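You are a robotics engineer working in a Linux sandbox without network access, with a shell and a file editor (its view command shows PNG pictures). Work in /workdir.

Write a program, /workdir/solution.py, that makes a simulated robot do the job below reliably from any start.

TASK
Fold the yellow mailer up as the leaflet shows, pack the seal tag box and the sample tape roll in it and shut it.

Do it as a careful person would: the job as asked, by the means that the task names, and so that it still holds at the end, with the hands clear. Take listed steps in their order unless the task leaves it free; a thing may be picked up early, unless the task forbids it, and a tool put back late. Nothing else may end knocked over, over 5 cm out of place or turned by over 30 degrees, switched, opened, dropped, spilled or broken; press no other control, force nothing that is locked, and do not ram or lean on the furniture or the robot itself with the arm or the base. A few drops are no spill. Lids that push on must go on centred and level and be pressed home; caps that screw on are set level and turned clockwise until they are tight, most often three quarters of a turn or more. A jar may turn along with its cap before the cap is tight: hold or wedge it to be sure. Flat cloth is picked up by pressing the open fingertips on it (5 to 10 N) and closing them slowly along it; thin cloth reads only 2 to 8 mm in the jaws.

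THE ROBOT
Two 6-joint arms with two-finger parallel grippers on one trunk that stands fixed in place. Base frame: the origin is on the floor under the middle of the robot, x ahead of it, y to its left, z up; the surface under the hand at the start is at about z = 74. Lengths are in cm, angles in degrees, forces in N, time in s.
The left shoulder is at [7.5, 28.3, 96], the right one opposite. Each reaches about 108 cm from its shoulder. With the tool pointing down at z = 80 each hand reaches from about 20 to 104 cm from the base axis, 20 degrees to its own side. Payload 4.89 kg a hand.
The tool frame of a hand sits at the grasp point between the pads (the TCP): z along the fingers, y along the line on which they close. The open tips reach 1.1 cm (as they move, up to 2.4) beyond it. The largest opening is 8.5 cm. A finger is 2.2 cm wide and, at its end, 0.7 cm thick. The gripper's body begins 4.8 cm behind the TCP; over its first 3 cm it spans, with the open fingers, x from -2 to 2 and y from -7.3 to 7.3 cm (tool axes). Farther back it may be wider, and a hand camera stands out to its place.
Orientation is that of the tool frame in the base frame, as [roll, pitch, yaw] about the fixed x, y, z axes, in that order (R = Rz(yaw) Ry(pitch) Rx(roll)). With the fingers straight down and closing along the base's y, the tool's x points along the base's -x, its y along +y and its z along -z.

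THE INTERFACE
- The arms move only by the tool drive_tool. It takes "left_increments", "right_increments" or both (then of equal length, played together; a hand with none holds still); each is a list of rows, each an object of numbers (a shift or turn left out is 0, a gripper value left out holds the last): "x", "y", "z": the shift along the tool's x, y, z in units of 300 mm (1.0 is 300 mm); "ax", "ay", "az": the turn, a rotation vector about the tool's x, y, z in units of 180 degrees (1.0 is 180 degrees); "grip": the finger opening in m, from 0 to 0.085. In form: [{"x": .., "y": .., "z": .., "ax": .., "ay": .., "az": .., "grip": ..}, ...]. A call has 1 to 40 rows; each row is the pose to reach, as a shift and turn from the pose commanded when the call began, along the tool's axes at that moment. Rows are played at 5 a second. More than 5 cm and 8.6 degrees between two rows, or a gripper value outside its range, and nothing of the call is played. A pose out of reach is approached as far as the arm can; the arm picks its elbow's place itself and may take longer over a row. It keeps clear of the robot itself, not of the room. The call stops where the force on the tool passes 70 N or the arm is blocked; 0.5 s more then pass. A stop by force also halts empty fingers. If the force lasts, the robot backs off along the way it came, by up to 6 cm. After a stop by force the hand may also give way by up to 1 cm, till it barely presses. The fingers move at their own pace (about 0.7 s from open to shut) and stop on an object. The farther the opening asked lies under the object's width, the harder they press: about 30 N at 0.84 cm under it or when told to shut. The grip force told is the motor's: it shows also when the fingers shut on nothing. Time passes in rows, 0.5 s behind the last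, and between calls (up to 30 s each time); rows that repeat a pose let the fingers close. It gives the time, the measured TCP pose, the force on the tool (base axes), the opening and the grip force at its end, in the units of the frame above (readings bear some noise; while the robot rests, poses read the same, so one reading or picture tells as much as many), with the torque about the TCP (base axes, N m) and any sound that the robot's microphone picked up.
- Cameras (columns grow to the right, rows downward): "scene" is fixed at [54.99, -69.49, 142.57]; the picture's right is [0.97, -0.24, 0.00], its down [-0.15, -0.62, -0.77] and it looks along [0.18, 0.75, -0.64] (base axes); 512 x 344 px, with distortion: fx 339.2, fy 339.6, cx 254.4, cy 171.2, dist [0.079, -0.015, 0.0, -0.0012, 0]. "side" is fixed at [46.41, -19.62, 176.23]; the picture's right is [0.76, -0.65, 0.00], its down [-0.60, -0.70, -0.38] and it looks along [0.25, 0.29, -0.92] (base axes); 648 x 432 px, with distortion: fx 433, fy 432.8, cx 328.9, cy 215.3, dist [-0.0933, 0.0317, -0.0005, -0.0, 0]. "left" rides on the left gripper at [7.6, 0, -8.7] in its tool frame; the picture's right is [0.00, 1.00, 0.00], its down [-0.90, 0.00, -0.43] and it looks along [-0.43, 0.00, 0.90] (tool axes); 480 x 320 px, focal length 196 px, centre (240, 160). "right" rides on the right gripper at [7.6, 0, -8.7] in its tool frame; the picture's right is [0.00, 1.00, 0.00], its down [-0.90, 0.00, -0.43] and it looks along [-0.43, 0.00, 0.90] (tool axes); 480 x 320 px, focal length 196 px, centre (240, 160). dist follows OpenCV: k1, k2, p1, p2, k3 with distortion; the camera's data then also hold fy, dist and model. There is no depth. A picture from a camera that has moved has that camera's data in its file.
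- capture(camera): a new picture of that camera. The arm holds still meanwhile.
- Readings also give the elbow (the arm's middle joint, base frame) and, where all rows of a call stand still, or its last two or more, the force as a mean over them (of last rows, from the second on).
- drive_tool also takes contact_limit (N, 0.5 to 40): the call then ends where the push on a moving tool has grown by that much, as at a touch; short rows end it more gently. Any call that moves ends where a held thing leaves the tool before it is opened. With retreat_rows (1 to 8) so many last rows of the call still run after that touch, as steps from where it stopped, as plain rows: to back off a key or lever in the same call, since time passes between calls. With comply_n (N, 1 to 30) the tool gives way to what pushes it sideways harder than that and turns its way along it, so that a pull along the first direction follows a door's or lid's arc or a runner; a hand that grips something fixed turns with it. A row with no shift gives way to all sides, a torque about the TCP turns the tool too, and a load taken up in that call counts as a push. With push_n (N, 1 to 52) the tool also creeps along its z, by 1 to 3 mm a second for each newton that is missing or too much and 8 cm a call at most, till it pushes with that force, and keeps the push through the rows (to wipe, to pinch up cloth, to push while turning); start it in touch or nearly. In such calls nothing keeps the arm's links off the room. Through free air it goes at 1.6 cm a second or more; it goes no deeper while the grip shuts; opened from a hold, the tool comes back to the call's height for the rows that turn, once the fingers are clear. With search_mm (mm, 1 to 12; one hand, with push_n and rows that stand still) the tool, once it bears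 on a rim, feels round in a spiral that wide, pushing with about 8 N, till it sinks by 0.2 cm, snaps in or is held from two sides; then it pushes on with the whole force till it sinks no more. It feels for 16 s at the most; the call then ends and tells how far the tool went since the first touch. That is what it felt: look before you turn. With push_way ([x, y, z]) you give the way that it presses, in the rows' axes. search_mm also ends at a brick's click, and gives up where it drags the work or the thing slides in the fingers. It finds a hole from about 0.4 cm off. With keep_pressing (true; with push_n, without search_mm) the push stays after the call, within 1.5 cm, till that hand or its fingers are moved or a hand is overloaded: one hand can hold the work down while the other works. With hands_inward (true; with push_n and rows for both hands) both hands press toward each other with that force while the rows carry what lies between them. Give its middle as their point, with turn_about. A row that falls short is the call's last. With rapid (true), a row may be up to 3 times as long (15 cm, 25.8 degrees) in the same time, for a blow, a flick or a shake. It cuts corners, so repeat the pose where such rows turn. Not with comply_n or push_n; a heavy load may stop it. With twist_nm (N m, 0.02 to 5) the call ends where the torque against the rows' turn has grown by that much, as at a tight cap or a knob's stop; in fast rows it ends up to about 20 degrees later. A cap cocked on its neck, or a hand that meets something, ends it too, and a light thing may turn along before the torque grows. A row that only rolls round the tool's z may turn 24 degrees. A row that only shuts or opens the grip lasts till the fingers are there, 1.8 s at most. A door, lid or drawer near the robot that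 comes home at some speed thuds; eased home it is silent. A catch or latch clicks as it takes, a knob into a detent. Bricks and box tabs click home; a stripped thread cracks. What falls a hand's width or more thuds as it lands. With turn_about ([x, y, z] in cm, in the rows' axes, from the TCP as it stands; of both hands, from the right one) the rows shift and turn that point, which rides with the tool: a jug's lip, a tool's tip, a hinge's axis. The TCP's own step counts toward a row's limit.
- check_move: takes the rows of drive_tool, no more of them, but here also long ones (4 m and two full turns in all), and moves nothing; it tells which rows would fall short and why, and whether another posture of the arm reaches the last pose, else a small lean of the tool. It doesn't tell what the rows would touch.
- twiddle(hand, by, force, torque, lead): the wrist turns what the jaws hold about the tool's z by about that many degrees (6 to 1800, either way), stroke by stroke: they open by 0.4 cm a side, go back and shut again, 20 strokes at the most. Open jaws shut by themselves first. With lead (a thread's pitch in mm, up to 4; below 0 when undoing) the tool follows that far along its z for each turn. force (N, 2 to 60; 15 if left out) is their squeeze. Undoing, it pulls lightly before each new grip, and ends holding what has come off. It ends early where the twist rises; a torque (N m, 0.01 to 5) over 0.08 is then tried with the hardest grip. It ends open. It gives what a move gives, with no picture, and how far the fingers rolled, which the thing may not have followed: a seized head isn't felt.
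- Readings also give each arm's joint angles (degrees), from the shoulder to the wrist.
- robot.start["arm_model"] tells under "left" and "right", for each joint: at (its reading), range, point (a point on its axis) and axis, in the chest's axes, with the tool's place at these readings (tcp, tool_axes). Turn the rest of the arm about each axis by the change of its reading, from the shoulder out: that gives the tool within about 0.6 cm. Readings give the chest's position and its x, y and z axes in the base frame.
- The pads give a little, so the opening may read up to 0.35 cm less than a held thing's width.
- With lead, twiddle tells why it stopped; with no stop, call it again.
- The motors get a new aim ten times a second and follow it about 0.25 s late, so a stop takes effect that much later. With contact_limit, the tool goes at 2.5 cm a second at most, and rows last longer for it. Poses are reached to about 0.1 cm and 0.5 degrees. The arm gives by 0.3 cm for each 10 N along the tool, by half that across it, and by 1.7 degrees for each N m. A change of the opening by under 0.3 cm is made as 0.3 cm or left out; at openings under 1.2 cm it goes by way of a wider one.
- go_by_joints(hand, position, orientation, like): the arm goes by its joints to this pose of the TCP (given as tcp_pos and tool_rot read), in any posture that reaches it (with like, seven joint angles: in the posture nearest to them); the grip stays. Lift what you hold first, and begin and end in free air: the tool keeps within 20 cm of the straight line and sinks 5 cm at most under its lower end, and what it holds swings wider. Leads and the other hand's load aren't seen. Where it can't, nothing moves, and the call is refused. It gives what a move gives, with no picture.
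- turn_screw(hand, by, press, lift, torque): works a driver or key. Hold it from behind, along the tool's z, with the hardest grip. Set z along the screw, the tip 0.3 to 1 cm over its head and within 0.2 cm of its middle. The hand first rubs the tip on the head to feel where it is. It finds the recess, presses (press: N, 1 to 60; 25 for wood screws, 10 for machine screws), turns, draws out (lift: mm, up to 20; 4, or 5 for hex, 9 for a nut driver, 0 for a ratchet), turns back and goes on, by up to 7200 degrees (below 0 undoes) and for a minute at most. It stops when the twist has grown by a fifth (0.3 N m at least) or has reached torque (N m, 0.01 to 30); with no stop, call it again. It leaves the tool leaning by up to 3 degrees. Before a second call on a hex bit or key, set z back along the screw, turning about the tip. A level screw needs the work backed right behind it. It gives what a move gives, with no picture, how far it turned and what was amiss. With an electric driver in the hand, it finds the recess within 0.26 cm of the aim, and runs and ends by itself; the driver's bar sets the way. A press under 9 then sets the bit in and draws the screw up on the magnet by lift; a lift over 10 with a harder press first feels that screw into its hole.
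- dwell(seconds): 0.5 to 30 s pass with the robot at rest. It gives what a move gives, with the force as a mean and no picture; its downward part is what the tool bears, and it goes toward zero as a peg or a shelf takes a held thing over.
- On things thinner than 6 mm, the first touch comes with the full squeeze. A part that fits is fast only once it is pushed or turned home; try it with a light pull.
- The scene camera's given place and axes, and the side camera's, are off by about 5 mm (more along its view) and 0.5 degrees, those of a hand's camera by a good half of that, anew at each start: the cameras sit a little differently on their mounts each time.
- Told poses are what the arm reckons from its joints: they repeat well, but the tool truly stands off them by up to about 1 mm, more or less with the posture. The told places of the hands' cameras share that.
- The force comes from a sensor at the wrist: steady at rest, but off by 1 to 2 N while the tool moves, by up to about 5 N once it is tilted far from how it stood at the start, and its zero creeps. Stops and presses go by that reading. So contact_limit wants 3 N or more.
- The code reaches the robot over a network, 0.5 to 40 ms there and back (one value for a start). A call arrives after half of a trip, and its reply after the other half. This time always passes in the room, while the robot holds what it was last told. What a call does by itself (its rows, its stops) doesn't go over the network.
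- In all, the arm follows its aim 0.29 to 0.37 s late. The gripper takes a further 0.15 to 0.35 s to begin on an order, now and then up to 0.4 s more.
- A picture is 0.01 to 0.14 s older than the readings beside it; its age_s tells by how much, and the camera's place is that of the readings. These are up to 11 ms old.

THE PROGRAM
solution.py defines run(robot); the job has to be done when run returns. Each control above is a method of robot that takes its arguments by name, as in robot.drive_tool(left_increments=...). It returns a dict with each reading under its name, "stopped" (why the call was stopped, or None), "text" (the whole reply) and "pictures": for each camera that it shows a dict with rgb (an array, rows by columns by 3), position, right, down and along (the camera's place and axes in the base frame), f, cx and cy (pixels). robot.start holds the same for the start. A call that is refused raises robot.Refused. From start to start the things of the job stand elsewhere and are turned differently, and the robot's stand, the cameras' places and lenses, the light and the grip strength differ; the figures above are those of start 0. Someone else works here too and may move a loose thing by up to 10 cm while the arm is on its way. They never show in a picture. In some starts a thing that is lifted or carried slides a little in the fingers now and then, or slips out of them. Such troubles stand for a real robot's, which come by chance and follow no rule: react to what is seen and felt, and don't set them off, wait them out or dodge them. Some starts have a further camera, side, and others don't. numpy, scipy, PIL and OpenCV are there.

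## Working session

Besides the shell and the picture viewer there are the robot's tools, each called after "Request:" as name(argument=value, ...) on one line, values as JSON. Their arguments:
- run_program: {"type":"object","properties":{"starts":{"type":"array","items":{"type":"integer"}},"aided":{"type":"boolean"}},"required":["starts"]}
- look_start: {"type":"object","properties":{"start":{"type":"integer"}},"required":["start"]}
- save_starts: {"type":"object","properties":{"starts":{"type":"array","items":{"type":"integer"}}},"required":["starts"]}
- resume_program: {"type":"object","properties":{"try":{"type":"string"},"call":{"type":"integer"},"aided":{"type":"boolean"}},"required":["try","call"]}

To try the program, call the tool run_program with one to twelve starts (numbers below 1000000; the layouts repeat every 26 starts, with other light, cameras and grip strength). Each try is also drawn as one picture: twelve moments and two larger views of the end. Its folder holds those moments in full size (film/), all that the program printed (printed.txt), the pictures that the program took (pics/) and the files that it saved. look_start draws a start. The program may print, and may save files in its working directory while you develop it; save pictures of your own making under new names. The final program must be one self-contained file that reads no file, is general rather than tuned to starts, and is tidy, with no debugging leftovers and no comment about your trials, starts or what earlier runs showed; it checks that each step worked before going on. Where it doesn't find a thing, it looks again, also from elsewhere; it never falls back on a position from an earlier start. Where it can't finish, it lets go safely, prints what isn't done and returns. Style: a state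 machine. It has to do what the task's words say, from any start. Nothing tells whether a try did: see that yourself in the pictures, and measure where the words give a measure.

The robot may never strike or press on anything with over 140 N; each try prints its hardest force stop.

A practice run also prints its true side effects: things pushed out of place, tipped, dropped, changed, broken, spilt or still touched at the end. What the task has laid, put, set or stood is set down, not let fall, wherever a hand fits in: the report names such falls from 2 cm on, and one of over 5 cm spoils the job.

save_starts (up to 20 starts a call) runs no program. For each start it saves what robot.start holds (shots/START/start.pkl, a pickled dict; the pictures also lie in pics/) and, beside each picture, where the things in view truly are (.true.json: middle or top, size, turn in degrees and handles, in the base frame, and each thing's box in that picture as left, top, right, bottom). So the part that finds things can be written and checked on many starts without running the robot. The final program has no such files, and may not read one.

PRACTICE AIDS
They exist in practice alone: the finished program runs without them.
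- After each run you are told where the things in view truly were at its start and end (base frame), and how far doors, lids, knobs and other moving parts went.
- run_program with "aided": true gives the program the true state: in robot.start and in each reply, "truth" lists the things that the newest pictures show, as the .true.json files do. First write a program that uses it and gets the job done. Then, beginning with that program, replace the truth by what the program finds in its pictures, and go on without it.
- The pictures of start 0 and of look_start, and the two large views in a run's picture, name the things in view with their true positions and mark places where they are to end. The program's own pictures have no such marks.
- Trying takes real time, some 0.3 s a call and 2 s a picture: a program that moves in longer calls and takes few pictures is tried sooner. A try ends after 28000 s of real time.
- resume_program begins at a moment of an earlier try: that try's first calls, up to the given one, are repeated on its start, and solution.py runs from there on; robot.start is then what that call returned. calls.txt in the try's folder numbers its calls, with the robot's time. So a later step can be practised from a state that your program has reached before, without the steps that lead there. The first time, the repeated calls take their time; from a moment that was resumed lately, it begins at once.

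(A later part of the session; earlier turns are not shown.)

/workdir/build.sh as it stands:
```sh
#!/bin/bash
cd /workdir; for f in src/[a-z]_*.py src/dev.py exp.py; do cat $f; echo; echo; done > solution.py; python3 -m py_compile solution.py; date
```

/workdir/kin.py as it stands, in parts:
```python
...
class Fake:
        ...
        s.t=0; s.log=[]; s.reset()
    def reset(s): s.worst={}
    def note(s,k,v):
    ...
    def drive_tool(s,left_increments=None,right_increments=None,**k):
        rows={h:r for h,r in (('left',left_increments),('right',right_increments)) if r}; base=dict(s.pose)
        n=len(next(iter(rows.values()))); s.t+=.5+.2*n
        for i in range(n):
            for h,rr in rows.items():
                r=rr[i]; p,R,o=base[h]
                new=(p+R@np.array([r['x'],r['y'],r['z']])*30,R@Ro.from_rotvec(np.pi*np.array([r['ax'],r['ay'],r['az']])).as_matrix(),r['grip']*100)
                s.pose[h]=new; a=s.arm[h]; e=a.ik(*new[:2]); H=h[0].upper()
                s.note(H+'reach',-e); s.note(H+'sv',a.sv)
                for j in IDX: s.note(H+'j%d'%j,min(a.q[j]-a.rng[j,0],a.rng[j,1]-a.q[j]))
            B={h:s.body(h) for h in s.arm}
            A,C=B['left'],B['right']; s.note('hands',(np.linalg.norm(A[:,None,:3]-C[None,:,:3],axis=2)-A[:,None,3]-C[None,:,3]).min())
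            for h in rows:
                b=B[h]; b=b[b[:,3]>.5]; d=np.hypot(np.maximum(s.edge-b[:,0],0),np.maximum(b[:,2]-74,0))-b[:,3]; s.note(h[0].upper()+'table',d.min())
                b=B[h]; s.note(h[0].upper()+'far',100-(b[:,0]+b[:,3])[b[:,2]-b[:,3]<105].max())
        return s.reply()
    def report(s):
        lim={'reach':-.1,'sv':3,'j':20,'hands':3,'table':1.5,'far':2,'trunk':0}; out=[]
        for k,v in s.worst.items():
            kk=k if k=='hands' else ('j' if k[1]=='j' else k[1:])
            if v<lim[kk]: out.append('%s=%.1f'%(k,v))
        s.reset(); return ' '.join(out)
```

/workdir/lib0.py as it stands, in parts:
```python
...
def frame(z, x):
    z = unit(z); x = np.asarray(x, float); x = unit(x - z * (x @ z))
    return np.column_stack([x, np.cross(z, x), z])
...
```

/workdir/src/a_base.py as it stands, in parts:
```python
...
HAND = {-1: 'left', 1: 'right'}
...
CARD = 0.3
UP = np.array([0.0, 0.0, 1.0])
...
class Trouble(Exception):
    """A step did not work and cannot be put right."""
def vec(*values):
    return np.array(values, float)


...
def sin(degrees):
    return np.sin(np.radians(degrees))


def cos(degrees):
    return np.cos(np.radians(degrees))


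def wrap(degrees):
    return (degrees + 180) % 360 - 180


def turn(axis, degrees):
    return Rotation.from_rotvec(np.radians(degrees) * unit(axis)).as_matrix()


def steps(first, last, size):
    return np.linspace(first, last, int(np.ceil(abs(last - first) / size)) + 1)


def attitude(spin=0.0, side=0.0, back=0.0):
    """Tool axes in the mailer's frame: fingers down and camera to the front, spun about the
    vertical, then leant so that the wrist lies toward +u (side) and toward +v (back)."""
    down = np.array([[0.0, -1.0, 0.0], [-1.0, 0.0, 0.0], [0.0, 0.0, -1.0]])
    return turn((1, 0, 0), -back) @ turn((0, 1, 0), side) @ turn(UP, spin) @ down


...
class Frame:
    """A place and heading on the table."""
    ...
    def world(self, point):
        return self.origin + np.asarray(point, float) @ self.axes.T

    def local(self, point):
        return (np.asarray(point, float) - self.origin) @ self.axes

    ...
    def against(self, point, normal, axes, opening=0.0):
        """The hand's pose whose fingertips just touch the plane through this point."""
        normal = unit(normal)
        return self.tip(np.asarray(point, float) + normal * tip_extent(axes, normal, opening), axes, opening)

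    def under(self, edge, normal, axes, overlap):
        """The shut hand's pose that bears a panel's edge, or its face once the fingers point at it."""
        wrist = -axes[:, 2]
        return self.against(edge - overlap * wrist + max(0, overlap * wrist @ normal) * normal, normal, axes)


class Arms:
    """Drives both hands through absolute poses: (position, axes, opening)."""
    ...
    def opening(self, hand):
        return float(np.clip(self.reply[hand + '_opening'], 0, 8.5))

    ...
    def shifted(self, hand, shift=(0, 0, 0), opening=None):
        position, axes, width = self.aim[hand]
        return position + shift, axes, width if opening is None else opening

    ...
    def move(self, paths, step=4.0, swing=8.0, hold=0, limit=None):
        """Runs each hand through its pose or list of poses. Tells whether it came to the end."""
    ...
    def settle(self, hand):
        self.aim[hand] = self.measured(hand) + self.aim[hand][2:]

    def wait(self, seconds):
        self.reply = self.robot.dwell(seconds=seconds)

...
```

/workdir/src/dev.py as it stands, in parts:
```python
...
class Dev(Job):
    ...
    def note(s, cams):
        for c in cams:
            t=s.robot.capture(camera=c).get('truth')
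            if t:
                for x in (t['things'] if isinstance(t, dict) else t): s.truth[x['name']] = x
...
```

View /workdir/tmp/m0.png

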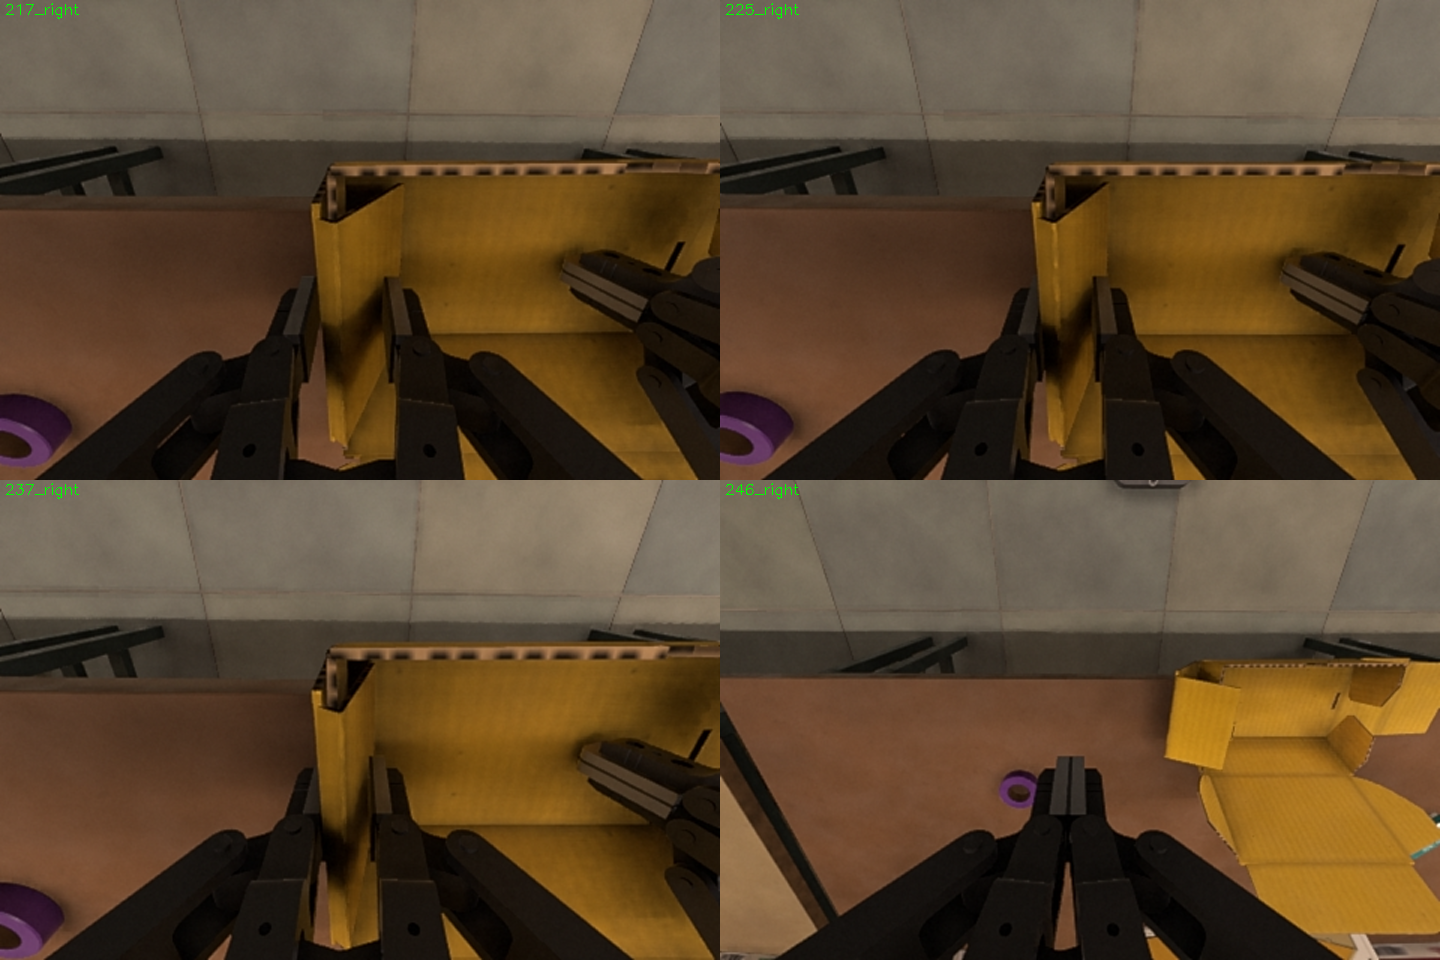

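```bash
cd /workdir
cat > src/b_model.py <<'EOF'
FRONT, BACK, LID, TUCK = -5.16, 5.16, 11.26, 21.23
EAR, OUTER, TOP, INNER, WING = 8.98, 9.32, 15.43, 16.11, 8.19
HINGE_Z = CARD / 2
SQUARE = -90.0


def mirrored(half):
    return half + [(-u, v) for u, v in reversed(half)]


def blank_panels():
    """Each panel of the flat blank: parent, outward direction, distance of its crease, outline."""
    panels = {
        'base': (None, None, None, mirrored([(OUTER, FRONT), (OUTER, BACK)])),
        'front': ('base', (0, -1), BACK,
                  mirrored([(0.5, -10.4), (1, -11.33), (EAR, -11.33), (EAR, FRONT)])),
        'back': ('base', (0, 1), BACK, mirrored([(EAR, BACK), (EAR, LID)])),
        'lid': ('back', (0, 1), LID, mirrored([(WING, LID), (WING, TUCK)])),
        'tuck': ('lid', (0, 1), TUCK, mirrored([(7.76, TUCK), (7.76, 24.6), (7.1, 26.1), (5.5, 26.75)]))}
    for end, name in HAND.items():
        def placed(points, side=1):
            return [(end * u, side * v) for u, v in points]

        def strip(*half):
            return placed(list(half) + [(u, -v) for u, v in reversed(half)])
        ear = [(EAR, 5.45), (13.7, 5.45), (13.7, 9.55), (11.2, 11.05), (EAR, 11.15)]
        wing = [(WING, 11.5), (9.3, 11.7), (10.9, 12.7), (12.3, 14.2), (13.4, 15.8), (13.4, 18.6), (WING, 20.7)]
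        panels.update({
            name + ' front ear': ('front', (end, 0), EAR, placed(ear, -1)),
            name + ' back ear': ('back', (end, 0), EAR, placed(ear)),
            name + ' wing': ('lid', (end, 0), WING, placed(wing)),
            name + ' outer': ('base', (end, 0), OUTER, strip((OUTER, 5.33), (TOP, 5.33))),
            name + ' top': (name + ' outer', (end, 0), TOP, strip((TOP, 4.98), (INNER, 4.98))),
            name + ' inner': (name + ' top', (end, 0), INNER, strip((INNER, 4.98), (22.08, 4.62)))})
    return panels


PANELS = blank_panels()


def placement(name, folds):
    """The turn and shift that take a panel from the flat blank to where these folds put it."""
    parent, outward, distance, _ = PANELS[name]
    if parent is None:
        return np.eye(3), np.zeros(3)
    outward = vec(*outward, 0)
    hinge = outward * distance + HINGE_Z * UP
    bend = turn(np.cross(outward, UP), folds.get(name, 0.0))
    axes, shift = placement(parent, folds)
    return axes @ bend, axes @ (hinge - bend @ hinge) + shift


def on_panel(name, u, v, folds):
    """A point of the blank on a panel's outer face, and that face's normal, in the mailer's frame."""
    axes, shift = placement(name, folds)
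    return axes @ vec(u, v, 0) + shift, -axes[:, 2]
EOF
cat > src/d_job.py <<'EOF'
def table(x, *rows):
    """Interpolates in rows of (x, values...)."""
    rows = np.array(rows, float)
    return [np.interp(x, rows[:, 0], column) for column in rows.T[1:]]


class Job:
    def __init__(self, robot):
        self.robot = robot
        self.arms = Arms(robot)
        self.box = None
        self.folds = {}

    def go(self, hand, path, **options):
        return self.arms.move({hand: path}, **options)

    def rest_pose(self, side):
        return self.box.tip((side * 26, -6, 24), attitude())

    def rest(self):
        self.arms.move({HAND[side]: self.rest_pose(side) for side in (-1, 1)})

    def press(self, hand, u, v, axes, opening=0.0, newtons=25, clear=10.0):
        """Comes down on the mailer and pins it to the table."""
        self.go(hand, [self.box.against((u, v, CARD + rise), UP, axes, opening) for rise in (clear, 1.0, 0.2)], step=3)
        self.arms.push(hand, -UP, newtons, keep=True)

    def let_go(self, hand, rise=10.0):
        self.arms.settle(hand)
        self.go(hand, [self.arms.shifted(hand, lift * UP) for lift in (0.7, 1.4, 3.0)])
        self.arms.settle(hand)
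        self.go(hand, self.arms.shifted(hand, (rise - 2) * UP), step=3)

    def hold_base(self, end, newtons=25):
        """Pins the base with the hand of this end, clear of all four walls."""
        self.press(HAND[end], 3.6 * end, 0.8, attitude(back=-13), newtons=newtons)

    def slide(self, goal, spots, clear=10.0):
        """Slides the mailer to the goal under two fingertips; spots gives each hand's (u, v)."""
        start = self.box
        axes = {HAND[end]: attitude(side=12 * end, back=-12) for end in (-1, 1)}
        swing = wrap(goal.yaw - start.yaw)
        middle = np.append(np.mean(list(spots.values()), axis=0), 0)

        def pose(hand, share, rise):
            centre = start.world(middle) + share * (goal.world(middle) - start.world(middle))
            place = centre + turn(UP, start.yaw + share * swing) @ (vec(*spots[hand], 0) - middle)
            way = goal.world(vec(*spots[hand], 0)) - start.world(vec(*spots[hand], 0))
            lead = 0.55 * min(1, 4 * share) * way / max(np.linalg.norm(way), 1)
            return Frame(*(place + lead)[:2], SQUARE).against((0, 0, CARD + rise), UP, axes[hand])

        def follow(stages, **options):
            return self.arms.move({hand: [pose(hand, *stage) for stage in stages] for hand in spots}, **options)
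        follow([(0, clear), (0, 1.0)], step=3)
        follow([(0, -0.7)], step=0.6, hold=1)
        follow([(share, -0.7) for share in np.linspace(0, 1, 2 + int(abs(swing) / 5))[1:]], step=1.0, hold=2)
        self.box = goal
        follow([(1, 0.0), (1, 0.6), (1, clear)], step=3)
        self.dbg('slid')

    def reach_under_front(self, axes):
        self.go('right', [self.box.tip(point, axes) for point in
                          ((18, -18, 12), (5, -16, 3), (3.5, -14, -2.4), (3.5, -10.2, -2.4))], step=3.5)

    def crease_back_wall(self):
        box = self.box
        self.press('left', -3, 9.0, attitude(side=-15), newtons=20)
        axes = attitude(spin=90, back=-50)
        self.reach_under_front(axes)

        def lift(angle):
            along, normal = vec(0, -cos(angle), sin(angle)), vec(0, -sin(angle), -cos(angle))
            return box.against(vec(3.5, BACK, 0) + 15 * along, normal, axes)
        self.go('right', [lift(a) for a in steps(0, 50, 5)], step=1.5, hold=3)
        self.go('right', [lift(a) for a in steps(50, 10, 8)], step=2.5)
        self.go('right', [box.tip((3.5, -17, 3), axes), box.tip((20, -17, 16), axes)])
        self.let_go('left', 12)
        self.dbg('creased')

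    def push_lid(self, angle, out=0.0):
        """The right hand's pose that bears the lid with the back wall at this angle."""
        u, v, side, back = table(angle, (45, 7.8, 23.2, 52, 0), (75, 7.8, 23.6, 42, 12), (95, 5, 24, 20, 12),
                                 (110, 3, 22.5, 8, 12), (134, 2, 15.5, 0, 18), (140, 2, 10, 0, 20))
        edge, normal = on_panel('back', u + out, v, {'back': angle})
        self.show({'back': angle}, 'tuck' if v > 21 else 'lid back')
        return self.box.under(edge, normal, attitude(side=side, back=back), table(angle, (75, 2.4), (110, 0))[0])

    def push_front(self, angle):
        self.show({'front': angle}, 'front')
        return self.box.against(*on_panel('front', 3.5, -9.9, {'front': angle}), attitude(spin=90, back=-50))

    def raise_walls(self):
        box = self.box
        self.press('left', -3.6, 0.3, attitude(back=-15), newtons=35, clear=12)
        self.folds['back'] = 22
        self.dbg('press')
        self.go('right', [box.tip((24, 0, 20), attitude(side=30)), self.push_lid(13, 9), self.push_lid(13)])
        self.go('right', [self.push_lid(a) for a in steps(13, 92, 5)], step=1.8, hold=2)
        self.dbg('lid up')
        self.go('right', [self.push_lid(a) for a in steps(92, 38, 7)] + [self.push_lid(38, 8)], step=2.5)
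        self.folds['back'] = 47
        self.dbg('lid free')
        self.go('right', box.tip((24, 0, 20), attitude(side=30)))
        self.reach_under_front(attitude(spin=90, back=-50))
        self.go('right', [self.push_front(a) for a in steps(-10, 100, 10)], step=0.9, hold=2)
        self.dbg('front up')
        self.go('right', [self.push_front(a) for a in steps(100, 30, 15)] + [box.tip((20, -16, 14), attitude(back=-20))])
        self.folds['front'] = 50
        self.let_go('left', 12)
        self.dbg('raised')

    def overfold_walls(self):
        box = self.box
        self.press('left', -19, 0, attitude(spin=-90, side=-15), opening=6.0, newtons=30, clear=12)
        self.go('right', [box.tip((24, 0, 20), attitude(side=30)), self.push_lid(35, 9), self.push_lid(35)])
        angles = np.r_[steps(35, 134, 5), steps(136, 140, 2), steps(144, 168, 3)]
        self.go('right', [self.push_lid(a) for a in angles], step=1.8)
        self.arms.wait(5)
        self.dbg('back over')
        self.go('right', [self.push_lid(a) for a in angles[::-1] if a > 78] + [self.push_lid(78, 10)], step=2)
        self.folds['back'] = 90
        self.dbg('back free')
        self.go('right', [box.tip((26, 0, 22), attitude(side=20)), box.tip((18, -18, 12), attitude(spin=90, back=-50)),
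                          box.tip((3.5, -14, 4), attitude(spin=90, back=-50)), self.push_front(25)])
        self.go('right', [self.push_front(a) for a in np.r_[steps(30, 140, 10), steps(144, 168, 4)]], step=0.9)
        self.arms.wait(5)
        self.dbg('front over')
        self.go('right', [self.push_front(a) for a in steps(168, 70, 7)] + [box.tip((3.5, -12, 8), attitude(spin=90, back=-50)),
                                                                           box.tip((20, -14, 14), attitude(back=-20))])
        self.folds['front'] = 90
        self.let_go('left', 12)
        self.dbg('overfolded')

    def fold_ears(self, end):
        box, hand = self.box, HAND[end]
        for side, wall in ((1, 'back'), (-1, 'front')):
            ear = f'{hand} {wall} ear'

            def push(angle, gap=0.0):
                point, normal = on_panel(ear, end * (EAR + 3.5), side * 8.0, {**self.folds, ear: angle})
                lean = table(angle, (-50, 25), (20, 8), (90, 0), (155, -25))[0]
                self.show({ear: angle}, ear)
                return box.against(point + gap * normal, normal, attitude(side=55 * end, back=side * lean))
            wide = [box.tip((end * 21, 0, 8), attitude(side=45 * end)),
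                    box.tip((end * 18, side * 11, 4), attitude(side=55 * end, back=side * 25))]
            self.go(hand, wide + [push(-45, 1.0)])
            self.go(hand, [push(a) for a in steps(-45, 155, 12)], step=1.0, hold=8)
            self.dbg('ear over')
            self.go(hand, [push(a, 0.3) for a in steps(155, 85, 15)] + [box.tip((end * 15, 0, 4), attitude(side=55 * end))], step=2)
            self.folds[ear] = 86
        self.go(hand, box.tip((end * 22, -4, 14), attitude(side=20 * end)))
        self.dbg('ears')

    def roll_end(self, end):
        box, hand = self.box, HAND[end]
        outer, inner = hand + ' outer', hand + ' inner'
        axes = attitude(spin=90 * end, back=-55)
        self.go(hand, [box.tip((end * 20, v, z), axes) for v, z in ((-11, 12), (-9, 2), (-8, -2.6), (-5, -2.4))], step=3)
        if not self.go(hand, box.tip((end * 20, -4.0, -2.4), axes), limit=8):
            raise Trouble('edge')

        def raised(angle):
            spin, side, back, u, v = table(angle, (35, 90, 0, -55, 20, -4.8), (60, 70, 30, -45, 20, -4.8),
                                           (75, 35, 25, -28, 20.3, -3.2), (90, 0, 12, -15, 20.6, -1.5))
            self.show({outer: angle}, inner)
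            return box.under(*on_panel(outer, end * u, v, {outer: angle}), attitude(end * spin, end * side, back), 1.8)

        def astride(z, opening, side=0.0):
            self.show({outer: 90, hand + ' top': 90, inner: 90}, inner + ' ' + outer + ' ' + hand + ' top')
            return box.tip((end * EAR, -1.5, z), attitude(side=end * side, back=-15), opening)
        self.go(hand, [raised(x) for x in steps(0, 90, 5)], step=1.4, swing=7)
        self.dbg('lift')
        self.go(hand, [astride(9.8, 0, 8), astride(8.3, 6, 8)], step=0.3, hold=3)
        self.go(hand, astride(3.0, 6, 6), step=0.7)
        self.dbg('in')
        for width in (2.6, 1.6, 0.9):
            self.go(hand, astride(3.0, width), hold=4)
            self.dbg('pinch %.1f' % self.arms.opening(hand), ('side', 'scene', hand))
        self.go(hand, astride(2.6, 0.9), step=0.2, hold=2)
        self.dbg('down %.1f' % self.arms.opening(hand), ('side', 'scene', hand))
        self.go(hand, astride(2.6, 2.5), hold=4)
        self.go(hand, [astride(9, 2.5), box.tip((end * 22, -4, 14), attitude())])
        self.folds.update({outer: 90, hand + ' top': 90, inner: 90})
        self.dbg('rolled')
EOF
cat >> src/dev.py <<'EOF'
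Job.show=lambda *a: None
EOF
cat > kin_hull.py <<'EOF'
import numpy as np
def cloud(o):
    reach=np.sqrt(32.5-(o/2-.47)**2)-3.27; P=[]; pad=[]
    def bar(a,b,xs,out=P):
        a,b=np.array(a,float),np.array(b,float)
        for t in np.linspace(0,1,int(np.linalg.norm(b-a)/.6)+2):
            for x in xs:
                for sg in (-1,1): p=a+(b-a)*t; out.append((x,sg*p[0],p[1]))
    for y in (0,.6): bar((o/2+y,reach),(o/2+y,reach-3.75),(-1.05,-.35,.35,1.05),pad)
    bar((o/2+.8,reach-3.3),(o/2+3.2,reach-4.9),(-1.2,0,1.2))
    bar((o/2+3.2,reach-4.9),(6.2+.13*o,-6.3),(-.8,0,.8)); bar((6.2+.13*o,-6.3),(5.5+.13*o,-8),(-.8,0,.8)); bar((5.5+.13*o,-8),(3.7,-9.3),(-.8,0,.8))
    bar((o/2+1.8,reach-4.9),(1.8,-7.3),(-1.9,1.9)); bar((o/2+.8,reach-4.9),(.8,-7.3),(-1.9,1.9))
    for z in np.arange(-7.8,-22,-.8):
        for a in np.arange(0,6.28,.2): P.append((3.9*np.cos(a),3.9*np.sin(a),z))
    for x in np.arange(-6,9.8,.7):
        w=2 if x<6 else 4.4
        for z in (-8,-9.8,-11.6):
            for y in np.arange(-w,w+.1,.8 if (z==-8 or x<-5.5 or x>9) else 2*w): P.append((x,y,z))
    return np.array(pad),np.array(P)
EOF
cat > dry.py <<'EOF'
import sys,numpy as np,cv2,kin,kin_hull,solution as S
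from matplotlib.path import Path
start=int(sys.argv[1]) if len(sys.argv)>1 else 17
edge=float(sys.argv[2]) if len(sys.argv)>2 else 58.3
y=float(sys.argv[3]) if len(sys.argv)>3 else 2.7
r=kin.Fake(start,edge); J=[]; tags=[]; near={}
def look(s):
    J[:]=[s]
    if s.box is None: s.box=S.Frame(edge+getattr(S,'DRY_V',6.5),y,-90)
def dbg(s,tag,*a,**k):
    print('  --',tag,r.report(),' '.join('%s=%.1f'%kv for kv in near.items() if kv[1]<1.0),'| t=%d'%r.t); near.clear()
pend=[]
def show(s,f,act): pend.append((dict(f),act))
known={}
_tip=S.Frame.tip
def tip(s,*a,**k):
    p=_tip(s,*a,**k)
    if pend: known[tuple(np.round(p[0],3))]=pend.pop(); pend.clear()
    return p
S.Frame.tip=tip
def dist(P,name,folds):
    R,t=S.placement(name,folds); Q=(P-t)@R; poly=np.array(S.PANELS[name][3],float)
    a=poly; b=np.roll(poly,-1,0); d=b-a; w=Q[:,None,:2]-a; tt=np.clip((w*d).sum(2)/np.maximum((d*d).sum(1),1e-9),0,1)
    e=np.linalg.norm(w-tt[...,None]*d,axis=2).min(1); e[Path(poly).contains_points(Q[:,:2])]=0
    return np.hypot(e,np.maximum(np.abs(Q[:,2]-.15)-.15,0)).min()
state=[{},'']
def check():
    if not J: return
    j=J[0]; C={}
    for h,(p,R,o) in r.pose.items():
        k=known.get(tuple(np.round(p,3)))
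        if k is None and len(known):
            K=np.array(list(known)); d=np.linalg.norm(K-p,axis=1); i=d.argmin()
            if d[i]<.05: k=known[tuple(K[i])]
        if k and h in r.moving: state[:]=k; state.append(True)
        pad,body=kin_hull.cloud(o); C[h]=(j.box.local(p+pad@R.T),j.box.local(p+body@R.T))
    on=len(state)>2; f,act=state[:2]; del state[2:]
    for h,(pad,body) in C.items():
        H=h[0].upper()
        for n in S.PANELS:
            par=n; moved=False
            while par: moved|=par in f; par=S.PANELS[par][0]
            if moved and not on: continue
            folds={**j.folds,**(f if on else {})}
            for tag,P in (('pad',pad),('body',body)):
                if tag=='pad' and (n in act or abs(S.placement(n,folds)[0][2,2])>.99 and S.placement(n,folds)[1][2]<1): continue
                key=H+tag+':'+n.replace(' ','_'); near[key]=min(near.get(key,9),dist(P,n,folds))
        W=j.box.world(body); near[H+'table']=min(near.get(H+'table',9),np.hypot(np.maximum(edge-W[:,0],0),np.maximum(W[:,2]-74,0)).min())
    from scipy.spatial import cKDTree
    near['grippers']=min(near.get('grippers',9),cKDTree(np.vstack(C['left'])).query(np.vstack(C['right']))[0].min())
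r.check=check
S.Dev.look=look; S.Dev.dbg=dbg; S.Job.show=show
_d=S.Dev.dbg
def dbg2(s,tag,*a,**k): _d(s,tag); 
S.run(r); print(r.report(),'t',r.t)
EOF
python3 - <<'EOF'
s=open('/workdir/kin.py').read()
s=s.replace("            B={h:s.body(h) for h in s.arm}","            s.moving=list(rows); s.check()\n            B={h:s.body(h) for h in s.arm}")
s=s.replace("    def reset(s)","    def check(s): pass\n    def reset(s)")
s=s.replace("A,C=B['left'],B['right']; s.note('hands',(np.linalg.norm(A[:,None,:3]-C[None,:,:3],axis=2)-A[:,None,3]-C[None,:,3]).min())","A,C=B['left'],B['right']; D=np.linalg.norm(A[:,None,:3]-C[None,:,:3],axis=2)-A[:,None,3]-C[None,:,3]; s.note('hands',min(D[-12:].min(),D[:,-12:].min()))")
s=s.replace("b=B[h]; b=b[b[:,3]>.5];","b=B[h][-9:];").replace("'j':20","'j':12")
open('/workdir/kin.py','w').write(s)
EOF
cat > exp.py <<'EOF'
def run(robot):
    j=Dev(robot); j.look(); a=j.arms
    j.rest()
    j.slide(Frame(64.8,2.7,-90),{'left':(-17,0),'right':(17,0)}); j.look()
    j.crease_back_wall(); j.raise_walls(); j.look(); j.overfold_walls(); j.look()
    j.slide(Frame(60.6,2.7,-90),{'left':(-17,0),'right':(17,0)}); j.rest(); j.look()
    j.hold_base(1); j.fold_ears(-1); j.let_go('right'); j.go('right',j.rest_pose(1))
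    j.hold_base(-1); j.fold_ears(1); j.roll_end(1); j.let_go('left'); j.rest(); j.look()
EOF
./build.sh; python3 -c "import matplotlib" ; time python3 dry.py
```

```text
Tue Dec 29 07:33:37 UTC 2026Traceback (most recent call last):
  File "<string>", line 1, in <module>
    import matplotlib
ModuleNotFoundError: No module named 'matplotlib'
Traceback (most recent call last):
  File "/workdir/dry.py", line 2, in <module>
    from matplotlib.path import Path
ModuleNotFoundError: No module named 'matplotlib'

real	0m0.790s
user	0m0.688s
sys	0m0.095s
```

```bash
cd /workdir && ls && cat build.sh && wc -l src/*.py exp.py dry.py kin.py
```

```text
__pycache__
build.sh
dry.py
exp.py
kin.py
kin_hull.py
lib0.py
mont.py
pics
runs
shots
solution.py
src
start0
tmp
vis0.py
#!/bin/bash
cd /workdir; for f in src/[a-z]_*.py src/dev.py exp.py; do cat $f; echo; echo; done > solution.py; python3 -m py_compile solution.py; date
  187 src/a_base.py
   56 src/b_model.py
  184 src/d_job.py
   43 src/dev.py
    8 exp.py
   55 dry.py
   80 kin.py
  613 total
```

```bash
cd /workdir && cat src/a_base.py src/b_model.py
```

```text
import cv2
import numpy as np
from scipy.optimize import least_squares
from scipy.spatial.transform import Rotation

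HANDS = ('left', 'right')
HAND = {-1: 'left', 1: 'right'}
TABLE_Z = 74.0
CARD = 0.3
UP = np.array([0.0, 0.0, 1.0])
SHOULDER = {'left': np.array([6.0, 42.0]), 'right': np.array([6.0, -42.0])}


class Trouble(Exception):
    """A step did not work and cannot be put right."""


def vec(*values):
    return np.array(values, float)


def unit(v):
    v = np.asarray(v, float)
    return v / np.linalg.norm(v)


def sin(degrees):
    return np.sin(np.radians(degrees))


def cos(degrees):
    return np.cos(np.radians(degrees))


def wrap(degrees):
    return (degrees + 180) % 360 - 180


def turn(axis, degrees):
    return Rotation.from_rotvec(np.radians(degrees) * unit(axis)).as_matrix()


def steps(first, last, size):
    return np.linspace(first, last, int(np.ceil(abs(last - first) / size)) + 1)


def attitude(spin=0.0, side=0.0, back=0.0):
    """Tool axes in the mailer's frame: fingers down and camera to the front, spun about the
    vertical, then leant so that the wrist lies toward +u (side) and toward +v (back)."""
    down = np.array([[0.0, -1.0, 0.0], [-1.0, 0.0, 0.0], [0.0, 0.0, -1.0]])
    return turn((1, 0, 0), -back) @ turn((0, 1, 0), side) @ turn(UP, spin) @ down


def tip_reach(opening):
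    """How far the fingertips stand beyond the TCP at this opening."""
    return np.sqrt(32.5 - (opening / 2 - 0.47) ** 2) - 3.27


def tip_extent(axes, direction, opening=0.0):
    """How far the corners of the fingertips stand out from their middle in this direction."""
    along = np.abs(axes.T @ direction)
    return 1.05 * along[0] + (opening / 2 + 0.62) * along[1]


def to_numbers(pose):
    """A pose as place, lean, spin and opening: between two of these the wrist never winds up."""
    position, axes, opening = pose
    hinge = np.cross(-UP, axes[:, 2])
    lean = hinge * np.arctan2(np.linalg.norm(hinge), -axes[2, 2]) / max(np.linalg.norm(hinge), 1e-9)
    upright = Rotation.from_rotvec(-lean).as_matrix() @ axes
    return np.r_[position, np.degrees(lean), np.degrees(np.arctan2(-upright[1, 0], -upright[0, 0])), opening]


def to_pose(numbers):
    lean = Rotation.from_rotvec(np.radians(numbers[3:6])).as_matrix()
    return numbers[:3], lean @ turn(UP, numbers[6]) @ np.diag([-1.0, 1.0, -1.0]), numbers[7]


class Frame:
    """A place and heading on the table."""

    def __init__(self, x, y, yaw):
        self.x, self.y, self.yaw = float(x), float(y), float(yaw)
        self.origin = vec(x, y, TABLE_Z)
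        self.axes = turn(UP, yaw)

    def world(self, point):
        return self.origin + np.asarray(point, float) @ self.axes.T

    def local(self, point):
        return (np.asarray(point, float) - self.origin) @ self.axes

    def tip(self, point, axes, opening=0.0):
        """The hand's pose that puts the middle between its fingertips at this point."""
        axes = self.axes @ axes
        return self.world(point) - axes[:, 2] * tip_reach(opening), axes, opening

    def against(self, point, normal, axes, opening=0.0):
        """The hand's pose whose fingertips just touch the plane through this point."""
        normal = unit(normal)
        return self.tip(np.asarray(point, float) + normal * tip_extent(axes, normal, opening), axes, opening)

    def under(self, edge, normal, axes, overlap):
        """The shut hand's pose that bears a panel's edge, or its face once the fingers point at it."""
        wrist = -axes[:, 2]
        return self.against(edge - overlap * wrist + max(0, overlap * wrist @ normal) * normal, normal, axes)


class Arms:
    """Drives both hands through absolute poses: (position, axes, opening)."""

    def __init__(self, robot):
        self.robot = robot
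        self.reply = robot.start
        self.aim = {hand: self.measured(hand) + (self.opening(hand),) for hand in HANDS}

    def measured(self, hand):
        axes = Rotation.from_euler('xyz', self.reply[hand + '_tool_rot'], degrees=True).as_matrix()
        return np.array(self.reply[hand + '_tcp_pos'], float), axes

    def opening(self, hand):
        return float(np.clip(self.reply[hand + '_opening'], 0, 8.5))

    def force(self, hand):
        return np.array(self.reply[hand + '_ft_force'], float)

    def shifted(self, hand, shift=(0, 0, 0), opening=None):
        position, axes, width = self.aim[hand]
        return position + shift, axes, width if opening is None else opening

    def rows(self, hand, poses):
        start, start_axes, _ = self.aim[hand]
        rows = []
        for position, axes, opening in poses:
            shift = start_axes.T @ (position - start) / 30
            spin = Rotation.from_matrix(start_axes.T @ axes).as_rotvec() / np.pi
            values = [*shift, *spin, np.clip(opening, 0, 8.5) / 100]
            rows.append(dict(zip(('x', 'y', 'z', 'ax', 'ay', 'az', 'grip'), map(float, values))))
        return rows

    def plan(self, paths, step, swing):
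        """Cuts the hands' paths into rows that are played together."""
        rows = {hand: [] for hand in paths}
        at = {hand: to_numbers(self.aim[hand]) for hand in paths}
        for k in range(max(map(len, paths.values()))):
            goal = {hand: to_numbers(path[min(k, len(path) - 1)]) for hand, path in paths.items()}
            gaps = [goal[hand] - at[hand] for hand in paths]
            count = int(np.ceil(max(max(np.linalg.norm(gap[:3]) / step,
                                        (np.linalg.norm(gap[3:6]) + abs(gap[6])) / swing, 0.5) for gap in gaps)))
            for hand, gap in zip(paths, gaps):
                rows[hand] += [to_pose(at[hand] + gap * t) for t in np.arange(1, count + 1) / count]
            at = goal
        return rows

    def move(self, paths, step=4.0, swing=8.0, hold=0, limit=None):
        """Runs each hand through its pose or list of poses. Tells whether it came to the end."""
        paths = {hand: path if isinstance(path, list) else [path] for hand, path in paths.items()}
        plan = {hand: rows + rows[-1:] * hold for hand, rows in self.plan(paths, step, swing).items()}
        options = {'contact_limit': limit} if limit else {}
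        for first in range(0, len(next(iter(plan.values()))), 40):
            part = {hand: rows[first:first + 40] for hand, rows in plan.items()}
            self.reply = self.robot.drive_tool(
                **{hand + '_increments': self.rows(hand, rows) for hand, rows in part.items()}, **options)
            astray = [hand for hand, rows in part.items() if np.linalg.norm(self.measured(hand)[0] - rows[-1][0]) > 3]
            for hand, rows in part.items():
                halted = self.reply['stopped'] or hand in astray
                self.aim[hand] = self.measured(hand) + (rows[-1][2],) if halted else rows[-1]
            if self.reply['stopped'] or astray:
                return False
        return True

    def push(self, hand, direction, newtons, path=(), step=0.5, keep=False):
        """Presses this way with this force while the hand follows the path."""
        poses = [self.aim[hand]] * 5 + (self.plan({hand: list(path)}, step, 8)[hand] if path else [])
        way = [float(part) for part in self.aim[hand][1].T @ direction]
        self.reply = self.robot.drive_tool(**{hand + '_increments': self.rows(hand, poses)},
                                           push_n=newtons, push_way=way, keep_pressing=keep)
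        self.settle(hand)

    def settle(self, hand):
        self.aim[hand] = self.measured(hand) + self.aim[hand][2:]

    def wait(self, seconds):
        self.reply = self.robot.dwell(seconds=seconds)

    def picture(self, camera):
        return self.robot.capture(camera=camera)['pictures'][camera]
FRONT, BACK, LID, TUCK = -5.16, 5.16, 11.26, 21.23
EAR, OUTER, TOP, INNER, WING = 8.98, 9.32, 15.43, 16.11, 8.19
HINGE_Z = CARD / 2
SQUARE = -90.0


def mirrored(half):
    return half + [(-u, v) for u, v in reversed(half)]


def blank_panels():
    """Each panel of the flat blank: parent, outward direction, distance of its crease, outline."""
    panels = {
        'base': (None, None, None, mirrored([(OUTER, FRONT), (OUTER, BACK)])),
        'front': ('base', (0, -1), BACK,
                  mirrored([(0.5, -10.4), (1, -11.33), (EAR, -11.33), (EAR, FRONT)])),
        'back': ('base', (0, 1), BACK, mirrored([(EAR, BACK), (EAR, LID)])),
        'lid': ('back', (0, 1), LID, mirrored([(WING, LID), (WING, TUCK)])),
        'tuck': ('lid', (0, 1), TUCK, mirrored([(7.76, TUCK), (7.76, 24.6), (7.1, 26.1), (5.5, 26.75)]))}
    for end, name in HAND.items():
        def placed(points, side=1):
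            return [(end * u, side * v) for u, v in points]

        def strip(*half):
            return placed(list(half) + [(u, -v) for u, v in reversed(half)])
        ear = [(EAR, 5.45), (13.7, 5.45), (13.7, 9.55), (11.2, 11.05), (EAR, 11.15)]
        wing = [(WING, 11.5), (9.3, 11.7), (10.9, 12.7), (12.3, 14.2), (13.4, 15.8), (13.4, 18.6), (WING, 20.7)]
        panels.update({
            name + ' front ear': ('front', (end, 0), EAR, placed(ear, -1)),
            name + ' back ear': ('back', (end, 0), EAR, placed(ear)),
            name + ' wing': ('lid', (end, 0), WING, placed(wing)),
            name + ' outer': ('base', (end, 0), OUTER, strip((OUTER, 5.33), (TOP, 5.33))),
            name + ' top': (name + ' outer', (end, 0), TOP, strip((TOP, 4.98), (INNER, 4.98))),
            name + ' inner': (name + ' top', (end, 0), INNER, strip((INNER, 4.98), (22.08, 4.62)))})
    return panels


PANELS = blank_panels()


def placement(name, folds):
    """The turn and shift that take a panel from the flat blank to where these folds put it."""
    parent, outward, distance, _ = PANELS[name]
    if parent is None:
        return np.eye(3), np.zeros(3)
    outward = vec(*outward, 0)
    hinge = outward * distance + HINGE_Z * UP
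    bend = turn(np.cross(outward, UP), folds.get(name, 0.0))
    axes, shift = placement(parent, folds)
    return axes @ bend, axes @ (hinge - bend @ hinge) + shift


def on_panel(name, u, v, folds):
    """A point of the blank on a panel's outer face, and that face's normal, in the mailer's frame."""
    axes, shift = placement(name, folds)
    return axes @ vec(u, v, 0) + shift, -axes[:, 2]
```

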